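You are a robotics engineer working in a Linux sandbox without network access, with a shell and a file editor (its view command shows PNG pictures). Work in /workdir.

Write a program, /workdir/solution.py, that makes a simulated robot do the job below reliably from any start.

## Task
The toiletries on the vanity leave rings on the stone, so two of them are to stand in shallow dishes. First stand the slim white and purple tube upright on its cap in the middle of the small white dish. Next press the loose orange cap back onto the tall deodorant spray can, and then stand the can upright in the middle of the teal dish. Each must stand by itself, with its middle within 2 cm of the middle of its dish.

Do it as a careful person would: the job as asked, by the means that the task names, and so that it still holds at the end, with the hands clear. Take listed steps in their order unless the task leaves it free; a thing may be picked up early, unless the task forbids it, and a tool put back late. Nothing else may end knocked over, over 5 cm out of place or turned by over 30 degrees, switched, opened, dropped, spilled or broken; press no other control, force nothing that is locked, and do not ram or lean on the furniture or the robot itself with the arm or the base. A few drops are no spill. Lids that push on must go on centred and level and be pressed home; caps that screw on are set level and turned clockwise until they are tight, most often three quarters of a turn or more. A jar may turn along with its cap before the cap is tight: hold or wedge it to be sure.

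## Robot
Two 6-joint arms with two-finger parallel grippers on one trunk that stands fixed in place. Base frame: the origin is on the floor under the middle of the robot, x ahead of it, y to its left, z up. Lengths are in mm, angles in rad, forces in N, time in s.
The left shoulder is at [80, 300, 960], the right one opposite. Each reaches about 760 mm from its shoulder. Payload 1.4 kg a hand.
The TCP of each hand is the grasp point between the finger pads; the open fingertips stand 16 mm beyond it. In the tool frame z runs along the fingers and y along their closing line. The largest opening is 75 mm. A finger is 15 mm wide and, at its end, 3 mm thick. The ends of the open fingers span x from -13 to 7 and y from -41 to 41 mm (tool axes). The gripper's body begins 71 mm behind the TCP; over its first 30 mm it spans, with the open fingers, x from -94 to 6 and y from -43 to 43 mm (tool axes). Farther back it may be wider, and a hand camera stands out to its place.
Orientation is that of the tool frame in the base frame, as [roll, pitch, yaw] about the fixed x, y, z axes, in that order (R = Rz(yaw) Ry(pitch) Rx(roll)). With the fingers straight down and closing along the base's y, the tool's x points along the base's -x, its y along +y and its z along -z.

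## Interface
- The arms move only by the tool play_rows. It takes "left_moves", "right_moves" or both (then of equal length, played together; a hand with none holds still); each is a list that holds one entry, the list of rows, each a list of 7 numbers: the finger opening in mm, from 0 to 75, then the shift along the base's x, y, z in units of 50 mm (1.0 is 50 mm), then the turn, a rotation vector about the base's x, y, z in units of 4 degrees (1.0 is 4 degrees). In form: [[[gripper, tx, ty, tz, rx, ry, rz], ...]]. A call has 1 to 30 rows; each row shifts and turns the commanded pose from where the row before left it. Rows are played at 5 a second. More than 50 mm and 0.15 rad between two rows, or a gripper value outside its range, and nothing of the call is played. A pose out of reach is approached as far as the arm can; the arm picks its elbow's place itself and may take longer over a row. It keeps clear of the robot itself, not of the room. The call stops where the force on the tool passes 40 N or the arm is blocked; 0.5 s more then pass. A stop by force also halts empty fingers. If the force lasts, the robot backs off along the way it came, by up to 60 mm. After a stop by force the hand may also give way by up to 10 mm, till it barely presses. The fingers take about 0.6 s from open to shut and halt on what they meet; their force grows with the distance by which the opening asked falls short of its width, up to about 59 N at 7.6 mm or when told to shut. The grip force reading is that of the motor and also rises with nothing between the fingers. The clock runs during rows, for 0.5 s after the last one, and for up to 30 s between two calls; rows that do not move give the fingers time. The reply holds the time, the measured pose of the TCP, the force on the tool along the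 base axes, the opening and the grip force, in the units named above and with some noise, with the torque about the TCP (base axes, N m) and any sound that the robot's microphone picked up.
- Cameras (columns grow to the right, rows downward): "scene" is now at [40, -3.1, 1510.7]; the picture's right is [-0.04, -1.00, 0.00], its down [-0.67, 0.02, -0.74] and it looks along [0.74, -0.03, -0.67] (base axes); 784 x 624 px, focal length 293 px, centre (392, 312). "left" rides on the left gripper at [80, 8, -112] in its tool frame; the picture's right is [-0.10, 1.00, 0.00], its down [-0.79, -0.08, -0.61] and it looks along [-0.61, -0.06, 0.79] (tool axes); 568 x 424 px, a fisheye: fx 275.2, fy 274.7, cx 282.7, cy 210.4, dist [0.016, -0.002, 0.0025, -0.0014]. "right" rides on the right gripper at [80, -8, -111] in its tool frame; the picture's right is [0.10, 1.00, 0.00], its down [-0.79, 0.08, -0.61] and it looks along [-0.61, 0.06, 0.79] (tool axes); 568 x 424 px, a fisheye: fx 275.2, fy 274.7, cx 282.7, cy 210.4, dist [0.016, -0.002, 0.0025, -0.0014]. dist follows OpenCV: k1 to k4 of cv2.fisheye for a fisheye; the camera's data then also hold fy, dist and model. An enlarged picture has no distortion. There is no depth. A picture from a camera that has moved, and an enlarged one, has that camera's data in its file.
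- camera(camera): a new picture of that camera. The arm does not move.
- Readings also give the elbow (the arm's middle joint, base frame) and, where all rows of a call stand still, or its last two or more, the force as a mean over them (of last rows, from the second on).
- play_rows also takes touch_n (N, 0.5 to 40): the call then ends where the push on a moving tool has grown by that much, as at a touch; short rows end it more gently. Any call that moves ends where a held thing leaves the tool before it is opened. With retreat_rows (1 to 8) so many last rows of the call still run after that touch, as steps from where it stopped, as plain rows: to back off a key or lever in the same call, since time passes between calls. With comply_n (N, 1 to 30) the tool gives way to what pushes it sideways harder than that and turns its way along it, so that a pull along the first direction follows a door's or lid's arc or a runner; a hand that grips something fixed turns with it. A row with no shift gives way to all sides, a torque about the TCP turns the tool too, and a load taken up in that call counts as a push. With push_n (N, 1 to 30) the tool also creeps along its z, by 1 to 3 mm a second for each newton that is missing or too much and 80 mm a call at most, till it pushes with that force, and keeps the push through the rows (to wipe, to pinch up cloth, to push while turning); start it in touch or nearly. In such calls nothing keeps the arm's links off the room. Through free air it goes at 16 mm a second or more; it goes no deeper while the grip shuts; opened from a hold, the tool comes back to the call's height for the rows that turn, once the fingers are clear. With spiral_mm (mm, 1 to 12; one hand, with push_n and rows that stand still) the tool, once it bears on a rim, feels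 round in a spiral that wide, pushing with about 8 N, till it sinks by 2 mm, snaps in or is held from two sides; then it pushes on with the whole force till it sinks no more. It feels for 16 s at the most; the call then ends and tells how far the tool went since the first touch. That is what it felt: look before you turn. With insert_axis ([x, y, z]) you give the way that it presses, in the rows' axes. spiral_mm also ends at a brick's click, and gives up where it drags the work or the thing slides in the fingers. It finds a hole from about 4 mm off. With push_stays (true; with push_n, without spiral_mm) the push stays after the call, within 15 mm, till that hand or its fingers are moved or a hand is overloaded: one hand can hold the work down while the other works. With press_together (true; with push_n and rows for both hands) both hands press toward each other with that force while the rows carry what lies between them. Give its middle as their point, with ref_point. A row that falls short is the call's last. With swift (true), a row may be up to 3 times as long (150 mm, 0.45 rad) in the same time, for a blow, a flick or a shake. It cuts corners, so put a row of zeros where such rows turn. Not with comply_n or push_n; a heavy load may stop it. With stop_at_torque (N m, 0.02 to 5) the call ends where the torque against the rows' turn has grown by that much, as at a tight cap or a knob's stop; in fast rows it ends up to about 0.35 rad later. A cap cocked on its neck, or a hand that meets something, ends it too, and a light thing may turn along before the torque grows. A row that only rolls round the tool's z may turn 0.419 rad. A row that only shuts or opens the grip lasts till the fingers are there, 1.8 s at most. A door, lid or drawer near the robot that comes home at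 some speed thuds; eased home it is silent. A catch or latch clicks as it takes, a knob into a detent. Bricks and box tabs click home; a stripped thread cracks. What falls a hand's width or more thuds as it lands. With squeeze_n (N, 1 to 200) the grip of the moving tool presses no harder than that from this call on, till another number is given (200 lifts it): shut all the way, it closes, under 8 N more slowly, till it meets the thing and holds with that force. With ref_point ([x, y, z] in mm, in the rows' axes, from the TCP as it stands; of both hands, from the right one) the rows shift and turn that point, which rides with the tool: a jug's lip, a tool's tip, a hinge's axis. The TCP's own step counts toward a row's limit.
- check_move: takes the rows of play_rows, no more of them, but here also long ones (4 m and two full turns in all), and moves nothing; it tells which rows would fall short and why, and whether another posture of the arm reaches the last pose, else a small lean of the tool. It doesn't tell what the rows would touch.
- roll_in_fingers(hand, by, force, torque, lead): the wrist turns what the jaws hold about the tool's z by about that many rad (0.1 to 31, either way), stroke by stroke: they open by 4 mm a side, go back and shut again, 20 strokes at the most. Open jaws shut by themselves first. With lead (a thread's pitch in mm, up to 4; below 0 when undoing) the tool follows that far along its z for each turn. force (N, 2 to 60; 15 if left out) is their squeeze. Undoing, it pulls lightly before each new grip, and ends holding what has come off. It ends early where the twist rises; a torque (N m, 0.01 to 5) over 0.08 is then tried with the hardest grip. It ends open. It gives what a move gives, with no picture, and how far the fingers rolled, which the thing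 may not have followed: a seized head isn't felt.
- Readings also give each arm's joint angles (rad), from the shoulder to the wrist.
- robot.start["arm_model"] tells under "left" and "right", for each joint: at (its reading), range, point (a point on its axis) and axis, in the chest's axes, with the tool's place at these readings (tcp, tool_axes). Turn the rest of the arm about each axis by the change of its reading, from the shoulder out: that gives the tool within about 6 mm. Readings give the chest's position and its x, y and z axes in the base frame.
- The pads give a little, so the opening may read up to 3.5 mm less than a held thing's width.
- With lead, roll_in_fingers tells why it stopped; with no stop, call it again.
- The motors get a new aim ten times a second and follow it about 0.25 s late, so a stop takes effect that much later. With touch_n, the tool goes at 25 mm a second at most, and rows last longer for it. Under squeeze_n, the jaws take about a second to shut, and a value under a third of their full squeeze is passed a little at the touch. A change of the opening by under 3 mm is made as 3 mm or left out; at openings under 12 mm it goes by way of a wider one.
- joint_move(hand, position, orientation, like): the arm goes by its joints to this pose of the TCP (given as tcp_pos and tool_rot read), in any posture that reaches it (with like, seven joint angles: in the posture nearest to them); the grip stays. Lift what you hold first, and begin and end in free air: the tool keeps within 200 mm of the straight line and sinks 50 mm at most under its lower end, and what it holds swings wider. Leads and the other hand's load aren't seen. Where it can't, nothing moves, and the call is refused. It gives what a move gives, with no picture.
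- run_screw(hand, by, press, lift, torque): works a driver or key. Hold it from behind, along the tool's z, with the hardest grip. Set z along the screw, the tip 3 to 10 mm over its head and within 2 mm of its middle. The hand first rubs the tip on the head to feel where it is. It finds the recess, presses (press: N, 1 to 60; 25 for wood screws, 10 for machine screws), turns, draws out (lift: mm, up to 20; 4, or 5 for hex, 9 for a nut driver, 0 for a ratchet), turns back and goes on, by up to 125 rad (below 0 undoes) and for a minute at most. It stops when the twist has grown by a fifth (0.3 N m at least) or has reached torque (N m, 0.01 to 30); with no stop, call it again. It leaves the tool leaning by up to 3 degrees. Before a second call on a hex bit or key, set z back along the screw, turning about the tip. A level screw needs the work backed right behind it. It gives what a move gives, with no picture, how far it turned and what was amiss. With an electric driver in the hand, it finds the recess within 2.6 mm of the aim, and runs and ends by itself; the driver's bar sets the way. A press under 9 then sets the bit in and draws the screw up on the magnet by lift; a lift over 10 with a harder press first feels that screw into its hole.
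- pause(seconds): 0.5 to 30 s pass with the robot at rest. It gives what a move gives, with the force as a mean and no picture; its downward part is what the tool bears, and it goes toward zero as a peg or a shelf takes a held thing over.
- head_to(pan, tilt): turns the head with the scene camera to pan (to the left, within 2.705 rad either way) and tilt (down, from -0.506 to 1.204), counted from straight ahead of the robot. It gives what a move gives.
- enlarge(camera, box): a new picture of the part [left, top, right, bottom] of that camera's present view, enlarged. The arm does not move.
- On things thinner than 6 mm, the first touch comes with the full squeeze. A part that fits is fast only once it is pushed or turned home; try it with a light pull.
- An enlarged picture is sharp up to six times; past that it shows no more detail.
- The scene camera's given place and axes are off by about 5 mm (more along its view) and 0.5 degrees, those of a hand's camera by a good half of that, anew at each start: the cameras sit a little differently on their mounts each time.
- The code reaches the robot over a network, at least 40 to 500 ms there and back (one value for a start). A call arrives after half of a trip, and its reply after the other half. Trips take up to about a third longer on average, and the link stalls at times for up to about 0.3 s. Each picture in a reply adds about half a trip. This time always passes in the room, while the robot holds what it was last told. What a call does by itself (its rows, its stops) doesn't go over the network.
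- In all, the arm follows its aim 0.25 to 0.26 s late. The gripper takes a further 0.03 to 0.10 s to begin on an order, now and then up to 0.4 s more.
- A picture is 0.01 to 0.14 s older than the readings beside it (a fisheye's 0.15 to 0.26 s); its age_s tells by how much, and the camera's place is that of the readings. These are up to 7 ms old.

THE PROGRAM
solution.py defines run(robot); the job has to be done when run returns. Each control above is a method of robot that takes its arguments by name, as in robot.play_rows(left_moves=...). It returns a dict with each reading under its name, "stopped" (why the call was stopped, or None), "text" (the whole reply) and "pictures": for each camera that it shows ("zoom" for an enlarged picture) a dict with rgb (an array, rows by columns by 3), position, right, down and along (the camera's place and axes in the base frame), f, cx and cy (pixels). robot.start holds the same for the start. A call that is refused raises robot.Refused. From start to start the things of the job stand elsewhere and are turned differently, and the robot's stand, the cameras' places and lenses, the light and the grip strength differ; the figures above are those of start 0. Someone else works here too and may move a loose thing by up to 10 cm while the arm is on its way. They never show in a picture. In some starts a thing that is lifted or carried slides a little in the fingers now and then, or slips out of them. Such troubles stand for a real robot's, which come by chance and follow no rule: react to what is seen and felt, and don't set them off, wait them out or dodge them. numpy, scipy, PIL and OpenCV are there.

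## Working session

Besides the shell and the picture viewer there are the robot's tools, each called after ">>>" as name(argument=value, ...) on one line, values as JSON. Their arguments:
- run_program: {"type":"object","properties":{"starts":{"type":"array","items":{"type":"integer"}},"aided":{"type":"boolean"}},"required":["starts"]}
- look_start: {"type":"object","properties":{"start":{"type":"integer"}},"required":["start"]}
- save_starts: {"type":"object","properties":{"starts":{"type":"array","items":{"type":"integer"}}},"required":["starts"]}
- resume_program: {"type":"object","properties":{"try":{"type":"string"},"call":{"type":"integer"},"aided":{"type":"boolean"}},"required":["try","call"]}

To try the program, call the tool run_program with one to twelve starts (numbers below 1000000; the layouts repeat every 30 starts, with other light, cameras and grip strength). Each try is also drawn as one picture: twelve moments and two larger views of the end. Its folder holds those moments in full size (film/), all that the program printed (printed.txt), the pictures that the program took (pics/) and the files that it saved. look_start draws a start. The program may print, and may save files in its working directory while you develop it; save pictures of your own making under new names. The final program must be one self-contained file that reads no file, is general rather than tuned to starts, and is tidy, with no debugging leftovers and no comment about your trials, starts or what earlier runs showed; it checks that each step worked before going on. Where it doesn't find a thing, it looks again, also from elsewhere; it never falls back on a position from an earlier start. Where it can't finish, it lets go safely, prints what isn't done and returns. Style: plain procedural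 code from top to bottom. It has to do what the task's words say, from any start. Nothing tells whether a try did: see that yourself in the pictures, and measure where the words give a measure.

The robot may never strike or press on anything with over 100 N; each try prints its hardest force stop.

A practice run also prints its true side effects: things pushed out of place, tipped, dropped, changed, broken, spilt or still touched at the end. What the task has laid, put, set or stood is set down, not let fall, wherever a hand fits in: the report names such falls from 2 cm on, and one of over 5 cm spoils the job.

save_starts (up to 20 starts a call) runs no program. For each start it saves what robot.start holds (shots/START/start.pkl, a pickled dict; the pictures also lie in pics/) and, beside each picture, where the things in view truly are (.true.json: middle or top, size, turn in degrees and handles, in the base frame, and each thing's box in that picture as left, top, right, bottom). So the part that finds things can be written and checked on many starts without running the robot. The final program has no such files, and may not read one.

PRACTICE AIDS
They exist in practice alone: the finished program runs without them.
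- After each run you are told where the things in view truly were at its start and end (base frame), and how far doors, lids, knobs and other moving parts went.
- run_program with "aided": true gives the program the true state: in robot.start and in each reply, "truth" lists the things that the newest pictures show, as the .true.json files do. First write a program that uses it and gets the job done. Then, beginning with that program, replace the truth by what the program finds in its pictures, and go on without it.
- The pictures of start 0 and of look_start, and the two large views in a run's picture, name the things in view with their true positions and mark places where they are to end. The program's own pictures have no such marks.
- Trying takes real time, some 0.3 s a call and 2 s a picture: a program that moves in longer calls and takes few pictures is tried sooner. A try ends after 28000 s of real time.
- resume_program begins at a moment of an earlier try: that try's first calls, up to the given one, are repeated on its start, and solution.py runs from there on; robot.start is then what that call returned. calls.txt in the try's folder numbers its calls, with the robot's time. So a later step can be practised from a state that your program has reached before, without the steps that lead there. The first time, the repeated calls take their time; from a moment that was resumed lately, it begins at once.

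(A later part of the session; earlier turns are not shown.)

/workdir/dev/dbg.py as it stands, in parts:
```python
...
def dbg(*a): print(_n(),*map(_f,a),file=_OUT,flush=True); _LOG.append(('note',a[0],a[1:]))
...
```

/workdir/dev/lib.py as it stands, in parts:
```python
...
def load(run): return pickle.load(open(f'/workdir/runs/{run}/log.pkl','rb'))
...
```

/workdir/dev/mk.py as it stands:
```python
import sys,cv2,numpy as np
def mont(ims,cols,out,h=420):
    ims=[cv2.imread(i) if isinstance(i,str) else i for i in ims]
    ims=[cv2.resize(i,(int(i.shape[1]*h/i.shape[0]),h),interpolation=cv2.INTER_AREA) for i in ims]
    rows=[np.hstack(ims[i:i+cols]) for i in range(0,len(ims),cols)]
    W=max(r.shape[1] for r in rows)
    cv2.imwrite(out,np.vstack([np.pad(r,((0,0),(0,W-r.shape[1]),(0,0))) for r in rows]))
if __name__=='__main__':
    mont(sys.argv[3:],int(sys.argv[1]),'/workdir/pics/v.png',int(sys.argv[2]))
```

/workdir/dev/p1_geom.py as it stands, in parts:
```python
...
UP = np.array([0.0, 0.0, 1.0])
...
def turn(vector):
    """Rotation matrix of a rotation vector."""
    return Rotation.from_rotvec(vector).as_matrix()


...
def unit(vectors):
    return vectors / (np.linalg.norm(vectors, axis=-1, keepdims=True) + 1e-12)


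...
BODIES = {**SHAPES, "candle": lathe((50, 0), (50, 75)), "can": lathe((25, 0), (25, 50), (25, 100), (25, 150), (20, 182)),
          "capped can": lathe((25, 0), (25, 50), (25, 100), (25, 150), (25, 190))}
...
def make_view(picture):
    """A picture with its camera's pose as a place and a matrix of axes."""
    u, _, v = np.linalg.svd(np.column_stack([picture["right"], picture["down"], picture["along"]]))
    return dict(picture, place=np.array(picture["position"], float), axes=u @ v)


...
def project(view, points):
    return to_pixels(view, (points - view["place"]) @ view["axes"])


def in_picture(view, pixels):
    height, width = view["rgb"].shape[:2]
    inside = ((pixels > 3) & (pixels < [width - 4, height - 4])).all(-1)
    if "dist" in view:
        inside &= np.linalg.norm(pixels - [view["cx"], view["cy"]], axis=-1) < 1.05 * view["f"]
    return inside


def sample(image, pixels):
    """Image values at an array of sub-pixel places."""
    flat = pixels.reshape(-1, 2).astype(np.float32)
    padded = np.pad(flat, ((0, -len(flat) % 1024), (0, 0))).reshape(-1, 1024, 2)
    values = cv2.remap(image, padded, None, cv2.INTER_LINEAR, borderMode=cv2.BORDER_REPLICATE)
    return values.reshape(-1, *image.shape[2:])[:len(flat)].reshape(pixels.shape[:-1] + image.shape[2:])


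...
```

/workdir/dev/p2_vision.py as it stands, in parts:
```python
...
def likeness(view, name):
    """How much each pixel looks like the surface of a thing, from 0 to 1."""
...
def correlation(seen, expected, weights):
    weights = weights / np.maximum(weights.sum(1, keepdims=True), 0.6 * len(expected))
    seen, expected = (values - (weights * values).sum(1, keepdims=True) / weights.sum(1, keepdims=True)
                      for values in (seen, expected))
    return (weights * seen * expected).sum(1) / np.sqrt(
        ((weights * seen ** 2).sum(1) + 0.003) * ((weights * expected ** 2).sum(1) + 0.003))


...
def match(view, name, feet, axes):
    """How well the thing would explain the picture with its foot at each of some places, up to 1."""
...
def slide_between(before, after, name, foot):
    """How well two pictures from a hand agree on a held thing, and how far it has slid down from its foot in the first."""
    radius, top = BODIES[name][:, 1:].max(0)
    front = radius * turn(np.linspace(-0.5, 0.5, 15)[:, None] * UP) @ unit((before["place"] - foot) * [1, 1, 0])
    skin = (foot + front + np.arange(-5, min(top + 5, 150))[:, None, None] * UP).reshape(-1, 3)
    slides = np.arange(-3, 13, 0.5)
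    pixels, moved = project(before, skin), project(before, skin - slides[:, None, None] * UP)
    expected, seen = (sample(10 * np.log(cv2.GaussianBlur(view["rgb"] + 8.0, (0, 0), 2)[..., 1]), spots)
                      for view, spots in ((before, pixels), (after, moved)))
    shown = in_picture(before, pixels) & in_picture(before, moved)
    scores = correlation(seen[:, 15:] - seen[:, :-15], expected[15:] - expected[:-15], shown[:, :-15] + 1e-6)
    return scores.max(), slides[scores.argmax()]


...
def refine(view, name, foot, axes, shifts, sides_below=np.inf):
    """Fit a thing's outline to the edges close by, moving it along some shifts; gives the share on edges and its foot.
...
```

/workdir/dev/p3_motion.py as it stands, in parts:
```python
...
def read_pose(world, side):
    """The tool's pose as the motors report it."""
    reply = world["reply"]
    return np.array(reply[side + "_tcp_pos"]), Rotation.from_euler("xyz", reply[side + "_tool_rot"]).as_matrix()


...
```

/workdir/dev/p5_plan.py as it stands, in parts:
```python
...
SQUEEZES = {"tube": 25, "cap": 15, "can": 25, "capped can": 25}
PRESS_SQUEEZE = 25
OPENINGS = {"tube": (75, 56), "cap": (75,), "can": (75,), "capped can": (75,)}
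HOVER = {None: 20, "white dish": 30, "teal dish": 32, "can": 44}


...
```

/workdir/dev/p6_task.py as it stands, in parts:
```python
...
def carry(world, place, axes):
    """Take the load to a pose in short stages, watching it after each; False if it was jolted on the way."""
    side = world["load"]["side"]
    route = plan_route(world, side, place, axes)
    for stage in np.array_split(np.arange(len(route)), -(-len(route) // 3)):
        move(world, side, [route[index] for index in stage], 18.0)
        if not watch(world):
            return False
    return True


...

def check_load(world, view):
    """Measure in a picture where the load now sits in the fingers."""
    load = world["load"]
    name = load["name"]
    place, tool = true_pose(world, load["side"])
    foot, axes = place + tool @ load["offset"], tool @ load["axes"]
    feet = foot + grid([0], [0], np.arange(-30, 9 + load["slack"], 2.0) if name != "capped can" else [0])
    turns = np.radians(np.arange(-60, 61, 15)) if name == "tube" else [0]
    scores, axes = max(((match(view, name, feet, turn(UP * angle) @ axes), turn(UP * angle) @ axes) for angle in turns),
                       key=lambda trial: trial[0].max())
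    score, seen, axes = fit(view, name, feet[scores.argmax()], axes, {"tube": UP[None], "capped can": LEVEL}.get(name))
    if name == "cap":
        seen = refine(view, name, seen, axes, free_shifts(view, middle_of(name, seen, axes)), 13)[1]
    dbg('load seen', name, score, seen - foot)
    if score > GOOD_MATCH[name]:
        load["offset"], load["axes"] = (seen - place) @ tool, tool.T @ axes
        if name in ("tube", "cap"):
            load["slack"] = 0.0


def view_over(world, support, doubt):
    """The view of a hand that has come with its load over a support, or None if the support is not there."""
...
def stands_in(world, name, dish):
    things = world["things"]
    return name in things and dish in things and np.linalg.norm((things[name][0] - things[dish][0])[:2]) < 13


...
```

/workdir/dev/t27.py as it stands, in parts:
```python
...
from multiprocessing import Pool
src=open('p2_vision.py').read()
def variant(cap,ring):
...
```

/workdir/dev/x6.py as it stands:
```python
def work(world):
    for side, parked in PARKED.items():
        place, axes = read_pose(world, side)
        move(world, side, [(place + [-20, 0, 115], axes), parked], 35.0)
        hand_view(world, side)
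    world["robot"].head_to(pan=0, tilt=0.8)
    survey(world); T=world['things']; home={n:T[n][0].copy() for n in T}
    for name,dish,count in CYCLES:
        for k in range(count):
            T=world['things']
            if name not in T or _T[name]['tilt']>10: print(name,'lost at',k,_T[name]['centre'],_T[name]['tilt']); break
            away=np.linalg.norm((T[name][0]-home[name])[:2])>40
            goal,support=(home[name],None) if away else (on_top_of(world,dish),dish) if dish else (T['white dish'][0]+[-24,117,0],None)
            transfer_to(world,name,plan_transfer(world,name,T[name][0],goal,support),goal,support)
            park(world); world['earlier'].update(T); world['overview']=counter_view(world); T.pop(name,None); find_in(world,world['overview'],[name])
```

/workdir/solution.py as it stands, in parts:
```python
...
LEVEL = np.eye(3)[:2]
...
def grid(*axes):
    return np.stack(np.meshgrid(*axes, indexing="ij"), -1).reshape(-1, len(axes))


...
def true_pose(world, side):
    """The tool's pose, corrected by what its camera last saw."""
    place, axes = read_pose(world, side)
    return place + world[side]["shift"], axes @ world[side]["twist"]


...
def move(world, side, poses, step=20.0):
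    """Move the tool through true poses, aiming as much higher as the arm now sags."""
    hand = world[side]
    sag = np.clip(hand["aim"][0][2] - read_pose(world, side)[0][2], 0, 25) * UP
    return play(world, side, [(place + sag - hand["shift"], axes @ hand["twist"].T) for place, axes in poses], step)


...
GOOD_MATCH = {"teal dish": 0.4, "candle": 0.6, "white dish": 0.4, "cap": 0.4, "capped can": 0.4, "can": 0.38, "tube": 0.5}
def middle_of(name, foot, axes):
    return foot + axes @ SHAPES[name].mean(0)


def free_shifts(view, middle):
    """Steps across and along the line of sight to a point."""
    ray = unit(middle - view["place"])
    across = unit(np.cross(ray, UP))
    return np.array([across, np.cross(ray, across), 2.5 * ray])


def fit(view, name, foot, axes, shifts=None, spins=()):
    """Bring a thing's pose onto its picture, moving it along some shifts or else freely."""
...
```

View /workdir/runs/026_start113/film.png

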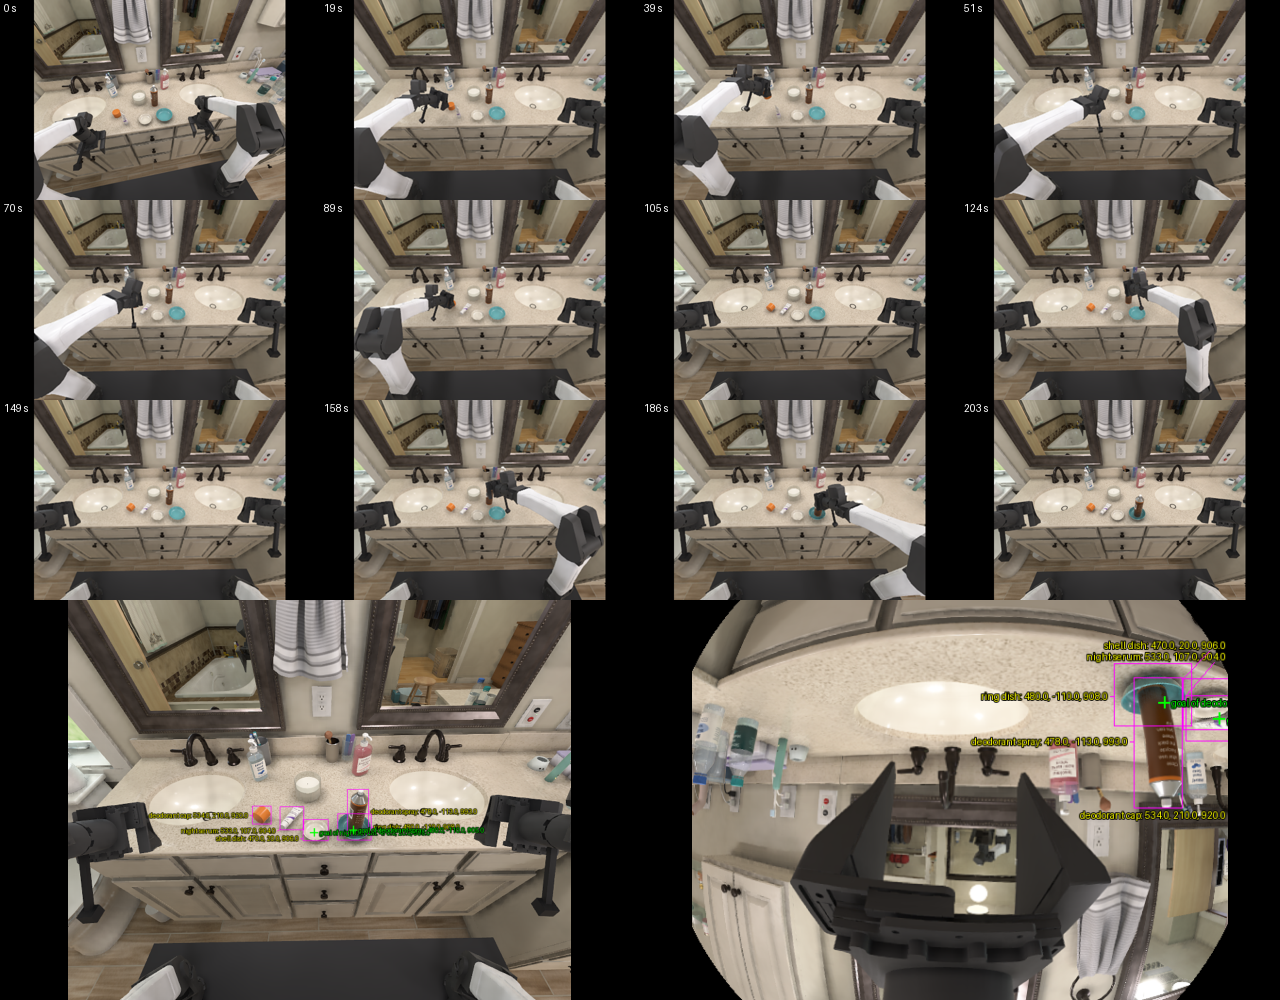

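```bash
cd /workdir/dev; sed -i "s/(T\['white dish'\]\[0\]+\[-24,117,0\],None)/(T['white dish'][0]+[-24,117 if name=='cap' else -246,0],None)/" x6.py
(cat p[1-6]_*.py; echo "CYCLES=[('tube','white dish',13),('cap',None,12),('can',None,6)]"; cat x6.py dbg.py) > ../solution.py
```

```text
(no output)
```

>>> run_program(starts=[113,25], aided=true)

```text
start 113: the program ran to its end; ended at 1179 s after 851 calls; force stops 0; side effects: deodorant spray/cap tipped; night serum tipped; picture: runs/027_start113/film.png
truly, at the start (base frame, mm): night serum middle [466.0, 145.0, 950.0], turned -137.0 degrees; shell dish middle [470.0, 20.0, 906.0], turned 0.0 degrees; deodorant spray middle [602.0, -62.0, 986.0], turned 61.0 degrees; ring dish middle [480.0, -110.0, 908.0], turned 0.0 degrees; deodorant cap middle [550.0, 210.0, 914.0], turned 0.0 degrees; top vanity drawer middle [593.0, -9.0, 765.0], slid to 0.0 (shut 0.0, open 390.0); jar candle middle [660.0, 48.0, 932.0], turned 0.0 degrees
truly, at the end (base frame, mm): night serum middle [537.0, 116.0, 904.0], turned 90.0 degrees; shell dish middle [470.0, 20.0, 906.0], turned 0.0 degrees; deodorant spray middle [599.0, -70.0, 986.0], turned 70.0 degrees; ring dish middle [480.0, -110.0, 908.0], turned 0.0 degrees; deodorant cap middle [460.0, 122.0, 920.0], turned 90.0 degrees
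truly, parts that move: top vanity drawer slides from 0 (shut) to 390 (open) mm: 0 at the start, 0 to 0 on the way, 0 at the end; hand soap pump slides from 0 (shut) to 14 (open) mm: -0 at the start, -0 to -0 on the way, -0 at the end; rose hand wash pump slides from 0 (shut) to 14 (open) mm: -0 at the start, -0 to -0 on the way, -0 at the end; middle vanity drawer slides from 0 (shut) to 390 (open) mm: 0 at the start, 0 to 0 on the way, 0 at the end; left sink cold tap turns from 0 (shut) to 80 (open) degrees: 0 at the start, 0 to 0 on the way, 0 at the end; right sink hot tap turns from 0 (shut) to 80 (open) degrees: 0 at the start, 0 to 0 on the way, 0 at the end
cap lost at 1 [460.0, 122.0, 920.0] 90
Not done: stand the tube in the white dish; press the cap onto the can; stand the can in the teal dish

start 25: the program ran to its end; ended at 1302 s after 830 calls; force stops 0; side effects: night serum tipped; picture: runs/027_start25/film.png
truly, at the start (base frame, mm): night serum middle [417.0, 167.0, 950.0], turned -66.0 degrees; shell dish middle [420.0, 20.0, 906.0], turned 0.0 degrees; deodorant spray middle [596.0, -182.0, 986.0], turned -67.0 degrees; ring dish middle [430.0, -110.0, 908.0], turned 0.0 degrees; deodorant cap middle [500.0, 210.0, 914.0], turned 0.0 degrees; top vanity drawer middle [543.0, -9.0, 765.0], slid to 0.0 (shut 0.0, open 390.0); jar candle middle [610.0, 48.0, 932.0], turned 0.0 degrees; hand soap middle [712.0, 255.0, 971.0], turned -50.0 degrees; hand soap pump middle [706.0, 250.0, 1074.0], slid to -0.0 (shut 0.0, open 14.0)
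truly, at the end (base frame, mm): night serum middle [478.0, 129.0, 904.0], turned -89.0 degrees; shell dish middle [420.0, 20.0, 906.0], turned 0.0 degrees; deodorant spray middle [598.0, -184.0, 986.0], turned -62.0 degrees; ring dish middle [430.0, -110.0, 908.0], turned 0.0 degrees; deodorant cap middle [503.0, 211.0, 914.0], turned -11.0 degrees; hand soap pump middle [706.0, 250.0, 1074.0], slid to -0.0 (shut 0.0, open 14.0); hand soap middle [712.0, 255.0, 971.0], turned -50.0 degrees
truly, parts that move: top vanity drawer slides from 0 (shut) to 390 (open) mm: 0 at the start, 0 to 0 on the way, 0 at the end; hand soap pump slides from 0 (shut) to 14 (open) mm: -0 at the start, -0 to -0 on the way, -0 at the end; rose hand wash pump slides from 0 (shut) to 14 (open) mm: -0 at the start, -0 to -0 on the way, -0 at the end; middle vanity drawer slides from 0 (shut) to 390 (open) mm: 0 at the start, 0 to 0 on the way, 0 at the end; left sink cold tap turns from 0 (shut) to 80 (open) degrees: 0 at the start, 0 to 0 on the way, 0 at the end; dental tape lid turns from 0 (shut) to 120 (open) degrees: -0 at the start, -0 to -0 on the way, -0 at the end; right sink hot tap turns from 0 (shut) to 80 (open) degrees: 0 at the start, 0 to 0 on the way, 0 at the end
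tube lost at 2 [473.0, 128.0, 904.0] 97
Not done: stand the tube in the white dish; press the cap onto the can; stand the can in the teal dish
```

```bash
cd /workdir/dev; python t37.py 027
```

```text
== 027_start113 cap lost at 1 [460.0, 122.0, 920.0] 90; Not done: stand the tube in the white dish; press the cap onto the can; stand the can in the teal dish; 
17 tube g28.0: 96 97 96 96 97 down[-1] 
59 tube g28.2: 96 98 97 97 98 down[-2] 
95 tube g27.7: 96 !!' 5 (left):  left the tool; the com after[-0]g5.0 down[-0] 
117 tube g21.9: 41/10.5[13]g19.5 after[-4] down[-5] 
149 tube g22.6: 37[15]g19.5 after[-3] down[-4] 
184 tube g21.1: 94 89 79 84 down[0] 
224 tube g22.2: 90 81 88 86 98 down[0] 
261 tube g22.6: 42[16]g19.2 after[-3] down[-5] 
296 tube g21.6: 95 90 84 89 92 down[0] 
337 tube g21.4: 31[17]g18.6 after[-9] down[-11] 
369 tube g22.7: 84 83 82 86 98 down[-0] 
405 tube g21.1: 40/10.5[16]g18.6 after[-0] down[-3] 
449 cap g48.3: 81 72 84 87 96 96 84 -/4.5[12]g45.1t71 after[-1]t71 86t70 72[-3]t75 down[7]t95 let g[16]t89 
504 can g49.0: 98 97 99 99 99 99 99 no contact [5. 98[-20]t6 99 no contact [2.6 99[-50] 99 no contact [3.2 99[-69] 98 98 98 90g48.2 96 no contact [1.3 98[-60] no contact [2.2 down[-61] 
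670 can g48.3: 98 97t6 70/7.0 99[-1] 99 99 down[4] 
709 can g48.0: 32/10.5[19]g46.7 after[0] down[-0] 
736 can g48.2: 98 92 98 76/2.0 99 99 97 down[3] 
777 can g48.2: 99 98 99t6 98 99 99 99 down[-1] 
817 can g48.2: 98 97 99 99 99 99 down[-23] 
== /027_start25 tube lost at 2 [473.0, 128.0, 904.0] 97; Not done: stand the tube in the white dish; press the cap onto the can; stand the can in the teal dish; 
17 tube g25.3: 97 98 97 97 98 down[-1]g20.8t8 
59 tube g30.1: 62g21.8t10 97t10 95t11 !!' 7 (left):  left the tool; the com after[10]g0.0t97 down[10]t97 let g[10]t97 
86 cap g44.2: 81 88 93 73g42.9 94 68 82 78/1.5t8 down[-0] 
133 cap g43.2: 81 70 78 78 89 82 87 89 down[-1] 
181 cap g43.2: 86 85 92 77 91 66 85 80 down[-0] 
225 cap g43.2: 77 67 76 53 86 80 97 96 down[-0] 
272 cap g43.2: 85 82 82 69 83 58 93 88 down[0] 
315 cap g43.2: 80 75 74 63 90 82 87 89 down[-1] 
360 cap g43.5: 87 84 84 80 91 59 87 84 down[-0] 
401 cap g43.5: 76 71 73 74/1.0 93 82 83 91 down[0] 
449 cap g43.2: 87 93 90 81 93 61 86 82 down[0] 
492 cap g42.9: 84 79 77 59 86 86 93 95 down[1] 
538 cap g43.2: 79 74 93 83/2.5 93 74 71 70 down[-2] 
580 cap g42.9: 78 69/2.0 81 62 92 87 84 86 down[-0] 
627 can g48.3: 98 98t6 99 98 99 99 down[2] 
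667 can g48.3: 97 98t6 98 98 99 99 down[1] 
709 can g48.0: 47/10.5[9] after[-1] down[8]g47.0 
737 can g48.3: 82/7.0[7] down[0] 
764 can g48.0: 96 98 99 98 99 99 down[3] 
802 can g48.0: 98 99 98 98 99 99 down[2] 
```

```bash
cd /workdir/dev; echo 113; awk '$1>=405 && $1<=670' ../runs/027_start113/detail.txt | grep -vE " sight|watch 0.9" | cut -c1-190; echo 25; awk '$1>=17 && $1<=80' ../runs/027_start25/detail.txt | grep -vE " sight" | cut -c1-190
```

```text
113
405 load held tube gap 21.10 true [472. 145. 895.] tilt 0 belief-true [-0.4 -4.   0. ]
407 load lifted tube gap 18.60 true [478. 143. 895.] tilt 5 belief-true [-8.  -1.1 15.5]
408 load watch 0.40 10.5 tube gap 18.60 true [478. 143. 895.] tilt 5 belief-true [-8.  -1.3 15.5]
410 load after stop tube gap 18.60 true [478. 143. 895.] tilt 5 belief-true [-7.9 -1.2 -0. ]
420 lower [ 0.1 -0.9  1.   1.2  0.6  0.4  0.1  0.5  0.1  0.4] contact [ 5.2 -1.9 -3.6]
421 load down tube gap 18.60 true [484. 141. 895.] tilt 1 belief-true [-4.9 -2.5 -3. ]
422 load let go tube gap 55.70 true [483. 142. 895.] tilt 0 belief-true [-14.6   0.5  -9.5]
426   found tube 0.77 [484.  135.5 895. ] [ 0.1 -2.3  0. ] 0
426 pick tube left cost 23 room 24 pitch 44 yaw -21 open 75 way 52
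438   found tube 0.79 [484.5 135.  895. ] [ 0.6 -2.8  0. ] 0
438 pick cap left cost 27 room 18 pitch 38 yaw -39 open 75 way 46
449 load held cap gap 48.30 true [552. 213. 895.] tilt 0 belief-true [-2.2 -6.1  0. ]
451 load lifted cap gap 48.30 true [553. 213. 909.] tilt 1 belief-true [-2.9 -6.   1.3]
452 load watch 0.81 -0.5 cap gap 48.30 true [553. 213. 909.] tilt 1 belief-true [-2.8 -6.   1.3]
452 put None left cost 4 room 19 pitch 38 yaw 4 open 75 way 46
454 load watch 0.72 0.0 cap gap 48.30 true [554. 209. 960.] tilt 2 belief-true [-3.  -6.5  1.3]
456 load watch 0.84 0.0 cap gap 48.30 true [ 555.  208. 1011.] tilt 1 belief-true [-2.3 -6.2  2. ]
458 load watch 0.87 0.0 cap gap 48.30 true [ 530.  190. 1011.] tilt 1 belief-true [-4.1 -5.9  2.2]
464 load watch 0.84 0.0 cap gap 48.30 true [ 455.  135. 1005.] tilt 0 belief-true [-6.1 -6.3  4.2]
466 load watch -0.06 4.5 cap gap 45.10 true [465. 138. 952.] tilt 71 belief-true [-14.3  -9.3  12. ]
466 load carried cap gap 45.10 true [465. 138. 952.] tilt 71 belief-true [-14.3  -9.3  12. ]
468 load after stop cap gap 45.10 true [465. 138. 952.] tilt 71 belief-true [-14.4  -9.3  -1. ]
468 put None left cost 3 room 21 pitch 38 yaw 4 open 75 way 46
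470 load watch 0.86 -0.5 cap gap 45.10 true [463. 136. 950.] tilt 70 belief-true [-14.9  -7.    0.2]
472 load watch 0.72 -0.5 cap gap 45.10 true [474. 132. 948.] tilt 75 belief-true [-11.7  -8.8  -3.2]
473 load carried cap gap 45.10 true [474. 132. 948.] tilt 75 belief-true [-10.8  -3.6  -3.6]
473 load seen cap 0.61 [ 3.1  1.8 26.1]
477 load above cap gap 44.80 true [453. 136. 907.] tilt 92 belief-true [-10.2  -2.1   8.3] belief-goal [-1.6 -1.  20.3]
486 lower [ 3.   2.6  2.6  2.9  2.8 -0.  -0.   0.2] contact [ 4.1 -1.3  4.8]
487 load down cap gap 44.60 true [457. 134. 893.] tilt 95 belief-true [-8.1 -1.   7.3]
488 load let go cap gap 74.60 true [461. 121. 885.] tilt 89 belief-true [-13.1   9.5  15.6]
492   found cap 0.72 [464.2 117.6 895. ] [ 3.3 -0.2  9. ] 90
492 pick can right cost 20 room 33 pitch 30 yaw 23 open 75 way 37
504 load held can gap 49.00 true [602. -61. 895.] tilt 0 belief-true [-3.  -1.2 -0. ]
506 load lifted can gap 49.00 true [598. -63. 905.] tilt 2 belief-true [-5.3 -2.4  1.5]
507 put None right cost 0 room 61 pitch 30 yaw 10 open 75 way 37
520 load carried can gap 49.00 true [ 439. -226.  918.] tilt 3 belief-true [-9.1 -3.2 -2.6]
520 load seen can 0.63 [ -2.7  -0.6 -19.5]
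523 load above can gap 49.00 true [ 450. -224.  940.] tilt 0 belief-true [ -5.1  -4.  -23.7] belief-goal [ 0.6  0.1 21.3]
535 no contact [5.  3.3 3.2 2.8 2.1 2.4 2.6 2.2 3.9 2.5 3. ]
536 put None right cost 0 room 80 pitch 30 yaw 10 open 75 way 37
541 load carried can gap 49.00 true [ 444. -227.  939.] tilt 3 belief-true [-11.1  -2.5 -21.1]
541 load seen can 0.61 [ -1.8  -0.2 -29.9]
544 load above can gap 49.00 true [ 448. -226.  967.] tilt 0 belief-true [ -5.   -2.7 -51.7] belief-goal [-1.3 -0.6 20.3]
557 no contact [2.6 1.5 4.4 3.  2.1 4.2 1.8 2.7 1.  3.2 2.3 1. ]
558 put None right cost 0 room 110 pitch 30 yaw 10 open 75 way 37
563 load carried can gap 48.80 true [ 442. -227.  967.] tilt 3 belief-true [ -9.9  -4.7 -50.7]
563 load seen can 0.61 [ -0.7   0.1 -19.2]
567 load above can gap 48.80 true [ 448. -225.  987.] tilt 0 belief-true [ -1.6  -2.5 -70.4] belief-goal [ 2.1  0.6 21.6]
579 no contact [3.2 3.3 2.5 3.9 1.7 1.9 4.2 2.  3.1 1.4 3.5]
580 put None right cost 0 room 81 pitch 30 yaw 23 open 75 way 37
593 load carried can gap 48.20 true [598. -68. 966.] tilt 4 belief-true [-14.5  -0.1 -67.1]
593 load seen can 0.60 [ 0.9 -0.3  9.6]
596 load above can gap 48.20 true [601. -61. 975.] tilt 0 belief-true [ -2.8   0.4 -60. ] belief-goal [-0.9  1.6 20. ]
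606 no contact [1.3 1.  4.3 4.8 2.  3.7 0.7 5.  3. ]
607 put None right cost 0 room 72 pitch 30 yaw 23 open 75 way 37
610 load carried can gap 48.20 true [596. -67. 975.] tilt 3 belief-true [-10.9   0.1 -60.7]
610 load seen can 0.62 [-0.4 -0.1  0.2]
614 load above can gap 48.20 true [604. -62. 968.] tilt 1 belief-true [ -5.3  -0.5 -59.8] belief-goal [-0.4 -0.3 13.2]
623 no contact [2.2 3.3 3.  3.6 3.9 2.8 2.8 2.4]
653 lower [ 1.1  9.1  2.5  4.3  5.5  3.4  3.2  5.7  6.   4.3  4.8  3.2  3.1  4.2  0.8  3.4  3.8  1.3  1.1  4.6  1.4  3.1  1.2 -0.   0.3 -0.   0.4  0.3  0.2] contact [  1.    0.3 994.3]
654 load down can gap 48.20 true [595. -66. 895.] tilt 1 belief-true [ -8.9   0.5 -61.3]
655 load let go can gap 73.10 true [593. -67. 895.] tilt 0 belief-true [ -5.9   1.7 -58.9]
659   found can 0.52 [591.2 -69.7 895. ] [-2.7  1.5  0. ] 0
659 pick can right cost 20 room 42 pitch 30 yaw 23 open 75 way 37
670 load held can gap 48.30 true [594. -69. 895.] tilt 1 belief-true [-3.2  2.3  0. ]
25
17 load held tube gap 25.30 true [417. 167. 895.] tilt 0 belief-true [1.1 2.9 0. ]
19 load lifted tube gap 25.30 true [418. 167. 915.] tilt 1 belief-true [0.4 2.9 0.9]
20 load watch 0.97 0.0 tube gap 25.30 true [418. 167. 915.] tilt 1 belief-true [0.4 3.  0.9]
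20 put white dish left cost 0 room 20 pitch 44 yaw -38 open 56 way 52
22 load watch 0.98 0.0 tube gap 25.30 true [416. 152. 946.] tilt 1 belief-true [0.9 3.  0.4]
24 load watch 0.97 0.0 tube gap 25.30 true [416.  96. 939.] tilt 1 belief-true [0.2 3.5 0.8]
26 load watch 0.97 0.0 tube gap 25.30 true [418.  41. 942.] tilt 1 belief-true [1.  2.4 1.2]
28 load watch 0.98 0.0 tube gap 25.30 true [420.  21. 934.] tilt 0 belief-true [1.  2.5 1.6]
29 load carried tube gap 25.30 true [420.  21. 934.] tilt 0 belief-true [0.2 1.7 0.6]
29 load seen tube 0.69 [ 0.  0. -2.]
33 load above tube gap 25.30 true [419.  17. 932.] tilt 0 belief-true [ 1.7  3.3 -1.8] belief-goal [-0.1 -0.2 28.2]
41 lower [3.8 2.  3.5 2.7 3.4 0.8 0.3] contact [ 3.1 -2.9 -1.9]
42 load down tube gap 20.80 true [424.  14. 901.] tilt 8 belief-true [ 1.3  2.4 -0.9]
43 load let go tube gap 55.70 true [416.  15. 902.] tilt 0 belief-true [ 7.4  2.7 -3.4]
47   found tube 0.56 [415.8  17.1 902. ] [0.6 1.  0. ] 0
47 pick tube left cost 20 room 20 pitch 44 yaw -38 open 75 way 52
59 load held tube gap 30.10 true [410.  16. 901.] tilt 7 belief-true [ 6.3 -0.4  1. ]
61 load lifted tube gap 21.80 true [408.  18. 915.] tilt 10 belief-true [ 5.6 -0.5  2.3]
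62 load watch 0.62 0.0 tube gap 21.80 true [408.  18. 915.] tilt 10 belief-true [ 5.6 -0.2  2.4]
62 put None left cost 0 room 34 pitch 44 yaw -20 open 56 way 52
64 load watch 0.97 0.0 tube gap 21.40 true [406.  34. 947.] tilt 10 belief-true [6.4 1.1 2.8]
66 load watch 0.95 0.0 tube gap 21.40 true [405.  93. 938.] tilt 11 belief-true [6.2 2.  2.5]
67 !! ['stopped in row 7 (left hand): the held thing left the tool; the commanded pose is now the measured one']
68 load carried tube gap 0.00 true [473. 128. 885.] tilt 97 belief-true [-58.7  20.1  60.3]
70 load after stop tube gap 0.00 true [473. 128. 885.] tilt 97 belief-true [-58.6  20.2  10. ]
70 load down tube gap 0.00 true [473. 128. 885.] tilt 97 belief-true [-58.6  20.2  10. ]
71 load let go tube gap 55.40 true [473. 128. 885.] tilt 97 belief-true [-58.7  20.1  10. ]
75   found tube 0.52 [458.5 122.  895. ] [-13.7  -7.1  10. ] 97
75 pick cap left cost 19 room 19 pitch 38 yaw -11 open 75 way 46
```

```bash
cd /workdir/dev; cat > t38.py <<'E'
from lib import *
def variant(before,after,name,foot,feature,half=0.5):
    radius, top = BODIES[name][:, 1:].max(0)
    front = radius * turn(np.linspace(-half, half, 15)[:, None] * UP) @ unit((before["place"] - foot) * [1, 1, 0])
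    skin = (foot + front + np.arange(-5, min(top + 5, 150))[:, None, None] * UP).reshape(-1, 3)
    slides = np.arange(-3, 13, 0.5)
    pixels, moved = project(before, skin), project(before, skin - slides[:, None, None] * UP)
    expected, seen = (sample(feature(view), spots) for view, spots in ((before, pixels), (after, moved)))
    shown = in_picture(before, pixels) & in_picture(before, moved)
    scores = correlation(seen[:, 15:] - seen[:, :-15], expected[15:] - expected[:-15], shown[:, :-15] + 1e-6)
    return scores.max(), slides[scores.argmax()]
F={'green':lambda v:10*np.log(cv2.GaussianBlur(v['rgb']+8.0,(0,0),2)[...,1]),
   'like':lambda v:10*cv2.GaussianBlur(likeness(v,'cap'),(0,0),2),
   'r-b':lambda v:10*cv2.GaussianBlur(np.log((v['rgb'][...,0]+8.0)/(v['rgb'][...,2]+8.0)),(0,0),2)}
res={k:[] for k in F}; ims=[]
for run in sys.argv[1:]:
    L=load(run); prev=None
    for j,(k,a,r) in enumerate(L):
        if k=='camera' and a['camera']!='scene': side=a['camera']; rep=r; older,cur=prev,make_view(r['pictures'][side]); prev=cur
        if k=='play_rows': pr=r
        if k=='note' and a=='load' and r[0]=='held':
            name=r[1]; st=[x[2] for x in L[j:] if x[0]=='note' and x[1]=='state' and x[2]['load']]
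            off=st[0]['load']['offset'] if st and st[0]['load']['name']==name else None; tw=st[0]['hand']['twist'] if st else None; last=None
        if k=='camera' and a['camera']!='scene' and 'name' in dir() and off is not None:
            p,R=read_pose({'reply':pr},side); v=cur; v['axes']=R@tw@R.T@v['axes']; v['place']=p+R@tw@R.T@(v['place']-p); v['foot']=p+R@tw@off
        if k=='note' and a=='load' and r[0].startswith('watch') and name=='cap' and off is not None and 'foot' in older:
            out=[variant(older,cur,name,older['foot'],f) for f in F.values()]
            for kk,o in zip(F,out): res[kk].append(o)
            if r[7]>20 or min(o[0] for o in out)<0.55: print(run[-8:],r[0],'tilt',r[7],np.round(out,2).tolist())
for k in F:
    a=np.array(res[k]); print(k,np.percentile(a[:,0],[5,10,25,50])*100,np.percentile(np.abs(a[:,1]),[50,90,97]))
E
python t38.py 027_start25 027_start113 026_start113
```

```text
_start25 watch 0.53 0.0 tilt 1 [[0.53, 0.0], [0.98, 0.5], [0.97, 0.0]]
start113 watch 0.72 0.0 tilt 2 [[0.49, 0.0], [0.98, 0.0], [0.98, 0.0]]
start113 watch -0.06 4.5 tilt 71 [[0.01, 5.0], [-0.09, 12.5], [-0.08, -2.5]]
start113 watch 0.86 -0.5 tilt 70 [[0.86, -0.5], [0.99, 0.0], [0.98, 0.0]]
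start113 watch 0.72 -0.5 tilt 75 [[0.72, -0.5], [0.97, 0.0], [0.96, -0.5]]
start113 watch 0.80 0.0 tilt 1 [[0.49, -0.5], [0.98, 0.0], [0.95, 0.0]]
start113 watch 0.81 0.0 tilt 2 [[0.42, 0.0], [0.98, 0.0], [0.97, 0.0]]
start113 watch 0.38 3.0 tilt 48 [[0.36, 3.5], [0.7, 3.5], [0.67, 3.5]]
start113 watch 0.49 0.0 tilt 48 [[0.56, 0.0], [0.99, 0.0], [0.97, 0.0]]
start113 watch 0.67 0.0 tilt 46 [[0.67, 0.0], [0.99, 0.0], [0.94, 0.0]]
start113 watch 0.68 -0.5 tilt 51 [[0.69, -0.5], [0.98, -0.5], [0.96, -0.5]]
start113 watch 0.28 -3.0 tilt 57 [[0.28, -3.0], [0.15, -3.0], [0.4, -3.0]]
start113 watch 0.84 0.0 tilt 57 [[0.84, 0.0], [0.85, 0.5], [0.96, 0.0]]
start113 watch 0.86 0.0 tilt 57 [[0.86, 0.0], [0.97, 0.0], [0.97, 0.0]]
start113 watch 0.90 0.0 tilt 57 [[0.9, 0.0], [0.96, 0.0], [0.96, 0.0]]
start113 watch 0.92 0.0 tilt 57 [[0.92, 0.0], [0.97, 0.0], [0.98, 0.0]]
start113 watch 0.85 0.0 tilt 57 [[0.85, 0.0], [0.97, 0.0], [0.97, 0.0]]
start113 watch 0.91 0.0 tilt 57 [[0.91, 0.0], [0.99, 0.0], [0.97, 0.0]]
start113 watch 0.69 -0.5 tilt 57 [[0.69, -0.5], [0.98, 0.0], [0.97, 0.0]]
start113 watch 0.72 0.0 tilt 57 [[0.72, 0.0], [0.89, -1.0], [0.95, 0.0]]
green [53.7 62.  73.  82.2] [0.  0.5 2.1]
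like [94.3 96.7 97.6 98.5] [0.  0.5 2. ]
r-b [95.1 95.8 97.2 98.2] [0. 0. 2.]
```

```bash
cd /workdir/dev; cat > ed.py <<'E'
import re
def sub(f,a,b):
    s=open(f).read(); assert s.count(a)==1,(f,a,s.count(a)); open(f,'w').write(s.replace(a,b))
def subfn(f,name,new):
    s=open(f).read(); m=re.search(r'^def '+name+r'\(.*?(?=^\n\n|\Z)',s,re.S|re.M); assert m,name
    open(f,'w').write(s[:m.start()]+new.strip('\n')+'\n'+s[m.end():])
E
python - <<'E'
from ed import *
sub('p2_vision.py','''    expected, seen = (sample(10 * np.log(cv2.GaussianBlur(view["rgb"] + 8.0, (0, 0), 2)[..., 1]), spots)
                      for view, spots in ((before, pixels), (after, moved)))
''','''    marks = [likeness(view, name) if name == "cap" else np.log(view["rgb"][..., 1] + 8.0) for view in (before, after)]
    expected, seen = (sample(10 * cv2.GaussianBlur(image, (0, 0), 2), spots) for image, spots in zip(marks, (pixels, moved)))
''')
subfn('p6_task.py','check_load','''
def check_load(world, view):
    """Measure in a picture where the load now sits in the fingers; the ends of a can are out of view."""
    load = world["load"]
    name = load["name"]
    place, tool = true_pose(world, load["side"])
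    foot, axes = place + tool @ load["offset"], tool @ load["axes"]
    if name in ("tube", "cap"):
        feet = foot + grid([0], [0], np.arange(-16, 9 + load["slack"], 2.0))
        turned = turn(np.radians(np.arange(-60, 61, 15) if name == "tube" else [0])[:, None] * UP) @ axes
        scores, axes = max(((match(view, name, feet, trial), trial) for trial in turned), key=lambda trial: trial[0].max())
        foot = feet[scores.argmax()]
    score, seen, axes = fit(view, name, foot, axes, {"tube": UP[None], "cap": None}.get(name, LEVEL))
    if name == "cap":
        seen = refine(view, name, seen, axes, free_shifts(view, middle_of(name, seen, axes)), 13)[1]
    dbg('load seen', name, score, seen - place - tool @ load["offset"])
    if score > GOOD_MATCH[name]:
        load["offset"], load["axes"] = (seen - place) @ tool, tool.T @ axes
        if name in ("tube", "cap"):
            load["slack"] = 0.0
''')
sub('p6_task.py','''    for stage in np.array_split(np.arange(len(route)), -(-len(route) // 3)):
        move(world, side, [route[index] for index in stage], 18.0)
''','''    stride = STRIDES[world["load"]["name"]]
    for first in range(0, len(route), stride):
        move(world, side, route[first:first + stride], 18.0)
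''')
sub('p5_plan.py','PRESS_SQUEEZE = 25\n','PRESS_SQUEEZE = 25\n# Steps of a route, of up to 20 mm each, between two looks at the load.\nSTRIDES = {"tube": 1, "cap": 3, "can": 2, "capped can": 2}\n')
sub('x6.py','''        for k in range(count):
            T=world['things']
''','''        for k in range(count+3):
            T=world['things']
            if k>=count and (name!='tube' or stands_in(world,name,dish)): break
''')
E
(cat p[1-6]_*.py; echo "CYCLES=[('tube','white dish',15),('can',None,6),('cap',None,8)]"; cat x6.py dbg.py) > ../solution.py
sed -i 's/print(s\[-2:\] if float(s)>=0 else .-.,end=..)/print("." if float(s)>=0.8 else s[-2:] if float(s)>=0 else "-",end="")/' t37.py; grep -c '"\."' t37.py
```

```text
1
```

>>> run_program(starts=[114,5], aided=true)

```text
start 114: the program ran to its end; ended at 1492 s after 1027 calls; force stops 0; side effects: none; picture: runs/028_start114/film.png
truly, at the start (base frame, mm): night serum middle [468.0, 127.0, 950.0], turned 7.0 degrees; shell dish middle [520.0, 20.0, 906.0], turned 0.0 degrees; deodorant spray middle [705.0, -136.0, 986.0], turned 67.0 degrees; ring dish middle [530.0, -110.0, 908.0], turned 0.0 degrees; deodorant cap middle [600.0, 210.0, 914.0], turned 0.0 degrees; top vanity drawer middle [643.0, -9.0, 765.0], slid to 0.0 (shut 0.0, open 390.0); jar candle middle [710.0, 48.0, 932.0], turned 0.0 degrees; hand soap middle [812.0, 255.0, 971.0], turned -50.0 degrees
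truly, at the end (base frame, mm): night serum middle [522.0, 19.0, 957.0], turned -16.0 degrees; shell dish middle [520.0, 20.0, 906.0], turned 0.0 degrees; deodorant spray middle [494.0, -225.0, 986.0], turned 56.0 degrees; ring dish middle [530.0, -110.0, 908.0], turned 0.0 degrees; deodorant cap middle [604.0, 211.0, 914.0], turned -6.0 degrees
truly, parts that move: top vanity drawer slides from 0 (shut) to 390 (open) mm: 0 at the start, 0 to 0 on the way, 0 at the end; dental tape lid turns from 0 (shut) to 120 (open) degrees: -0 at the start, -0 to -0 on the way, -0 at the end; hand soap pump slides from 0 (shut) to 14 (open) mm: -0 at the start, -0 to -0 on the way, -0 at the end; rose hand wash pump slides from 0 (shut) to 14 (open) mm: -0 at the start, -0 to -0 on the way, -0 at the end; middle vanity drawer slides from 0 (shut) to 390 (open) mm: 0 at the start, 0 to 0 on the way, 0 at the end; right sink hot tap turns from 0 (shut) to 80 (open) degrees: 0 at the start, 0 to 0 on the way, 0 at the end; left sink cold tap turns from 0 (shut) to 80 (open) degrees: 0 at the start, 0 to 0 on the way, 0 at the end
Not done: press the cap onto the can; stand the can in the teal dish

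start 5: the program ran to its end; ended at 1580 s after 1170 calls; force stops 0; side effects: night serum tipped; night serum was dropped, not set down; picture: runs/028_start5/film.png
truly, at the start (base frame, mm): night serum middle [567.0, 80.0, 950.0], turned 133.0 degrees; shell dish middle [470.0, 20.0, 906.0], turned 0.0 degrees; deodorant spray middle [453.0, -217.0, 986.0], turned 46.0 degrees; ring dish middle [480.0, -110.0, 908.0], turned 0.0 degrees; deodorant cap middle [550.0, 210.0, 914.0], turned 0.0 degrees; top vanity drawer middle [593.0, -9.0, 765.0], slid to 0.0 (shut 0.0, open 390.0); jar candle middle [660.0, 48.0, 932.0], turned 0.0 degrees
truly, at the end (base frame, mm): night serum middle [496.0, 24.0, 923.0], turned 83.0 degrees; shell dish middle [470.0, 19.0, 906.0], turned 0.0 degrees; deodorant spray middle [443.0, -221.0, 986.0], turned 56.0 degrees; ring dish middle [480.0, -110.0, 908.0], turned 0.0 degrees; deodorant cap middle [549.0, 214.0, 914.0], turned -7.0 degrees
truly, parts that move: top vanity drawer slides from 0 (shut) to 390 (open) mm: 0 at the start, 0 to 0 on the way, 0 at the end; hand soap pump slides from 0 (shut) to 14 (open) mm: -0 at the start, -0 to -0 on the way, -0 at the end; rose hand wash pump slides from 0 (shut) to 14 (open) mm: -0 at the start, -0 to -0 on the way, -0 at the end; middle vanity drawer slides from 0 (shut) to 390 (open) mm: 0 at the start, 0 to 0 on the way, 0 at the end; left sink cold tap turns from 0 (shut) to 80 (open) degrees: 0 at the start, 0 to 0 on the way, 0 at the end; dental tape lid turns from 0 (shut) to 120 (open) degrees: -0 at the start, -0 to -0 on the way, -0 at the end
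tube lost at 13 [496.0, 24.0, 923.0] 82
Not done: stand the tube in the white dish; press the cap onto the can; stand the can in the teal dish
```

```bash
cd /workdir/dev; python t37.py 028 | sed 's/\. /./g'
```

```text
== 028_start114 Not done: press the cap onto the can; stand the can in the teal dish; 
17 tube g23.8: .....g22.8 ......down[0] 
65 tube g22.8: ............down[-0] 
145 tube g22.4: ..........down[-1] 
196 tube g23.4: ...........down[1] 
255 tube g22.4: ..........down[-0] 
340 tube g24.1: ............down[3] 
391 tube g22.4: ...........down[-1] 
441 can g49.3: ..[9] .[5] .......down[1] 
490 can g49.0: ...down[1] 
527 can g49.0: .........[9] .[5] down[3] 
577 can g47.9: ..[10] .[6] .......down[1] 
624 can g47.9: .[3] .t6 ........down[2] 
670 can g48.3: ..[9] ..[4] ......down[0] 
718 cap g44.4: ..g43.0 ..down[0] 
757 cap g44.4: ....down[1] 
797 cap g44.1: .../1.0 .down[-2] 
836 cap g43.8: ....down[-0] 
880 cap g43.8: ....down[0] 
917 cap g43.8: ....down[1] 
960 cap g43.4: ....down[1] 
997 cap g43.8: ....down[1] 
== s/028_start5 tube lost at 13 [496.0, 24.0, 923.0] 82; Not done: stand the tube in the white dish; press the cap onto the can; stand the can in the teal dish; 
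19 tube g22.8: ...........down[1] 
71 tube g21.6: 53[10]g19.2 ..........down[1] 
122 tube g23.1: ...........down[2] 
174 tube g21.0: 32[15]g16.8 after[-11] down[-11] 
203 tube g20.1: ...........down[1] 
256 tube g21.3: ..........down[1] 
305 tube g20.7: .....!!' 4 (left):  left the tool; the com after[1]g9.0 .......down[6]t6 
361 tube g19.5: .............down[-0] 
418 tube g21.0: ...........down[1] 
469 tube g20.4: ...........down[0] 
522 tube g20.7: ...........down[1] 
574 tube g21.9: ...........down[1] 
626 tube g20.1: ...!!' 4 (left):  left the tool; the com after[-5]g0.0t82 down[-5]t82 let g[-5]t82 
652 can g48.9: .32/3.0[32]g47.7 after[0] ..down[-2] 
699 can g48.3: ...down[2] 
736 can g48.0: 44/9.0[20]g46.8 after[-0] down[-1] 
765 can g48.0: ...down[-0] 
800 can g48.0: ...down[-1] 
837 can g48.0: ...down[-1] 
875 cap g44.7: ....down[1]g43.2 
913 cap g43.2: ....down[-0] 
948 cap g42.9: .....down[-2] 
990 cap g42.6: ....down[-2] 
1028 cap g42.9: ....down[-0] 
1066 cap g42.9: ....down[-2] 
1108 cap g42.9: ....down[0] 
1145 cap g42.9: ....down[-2] 
```

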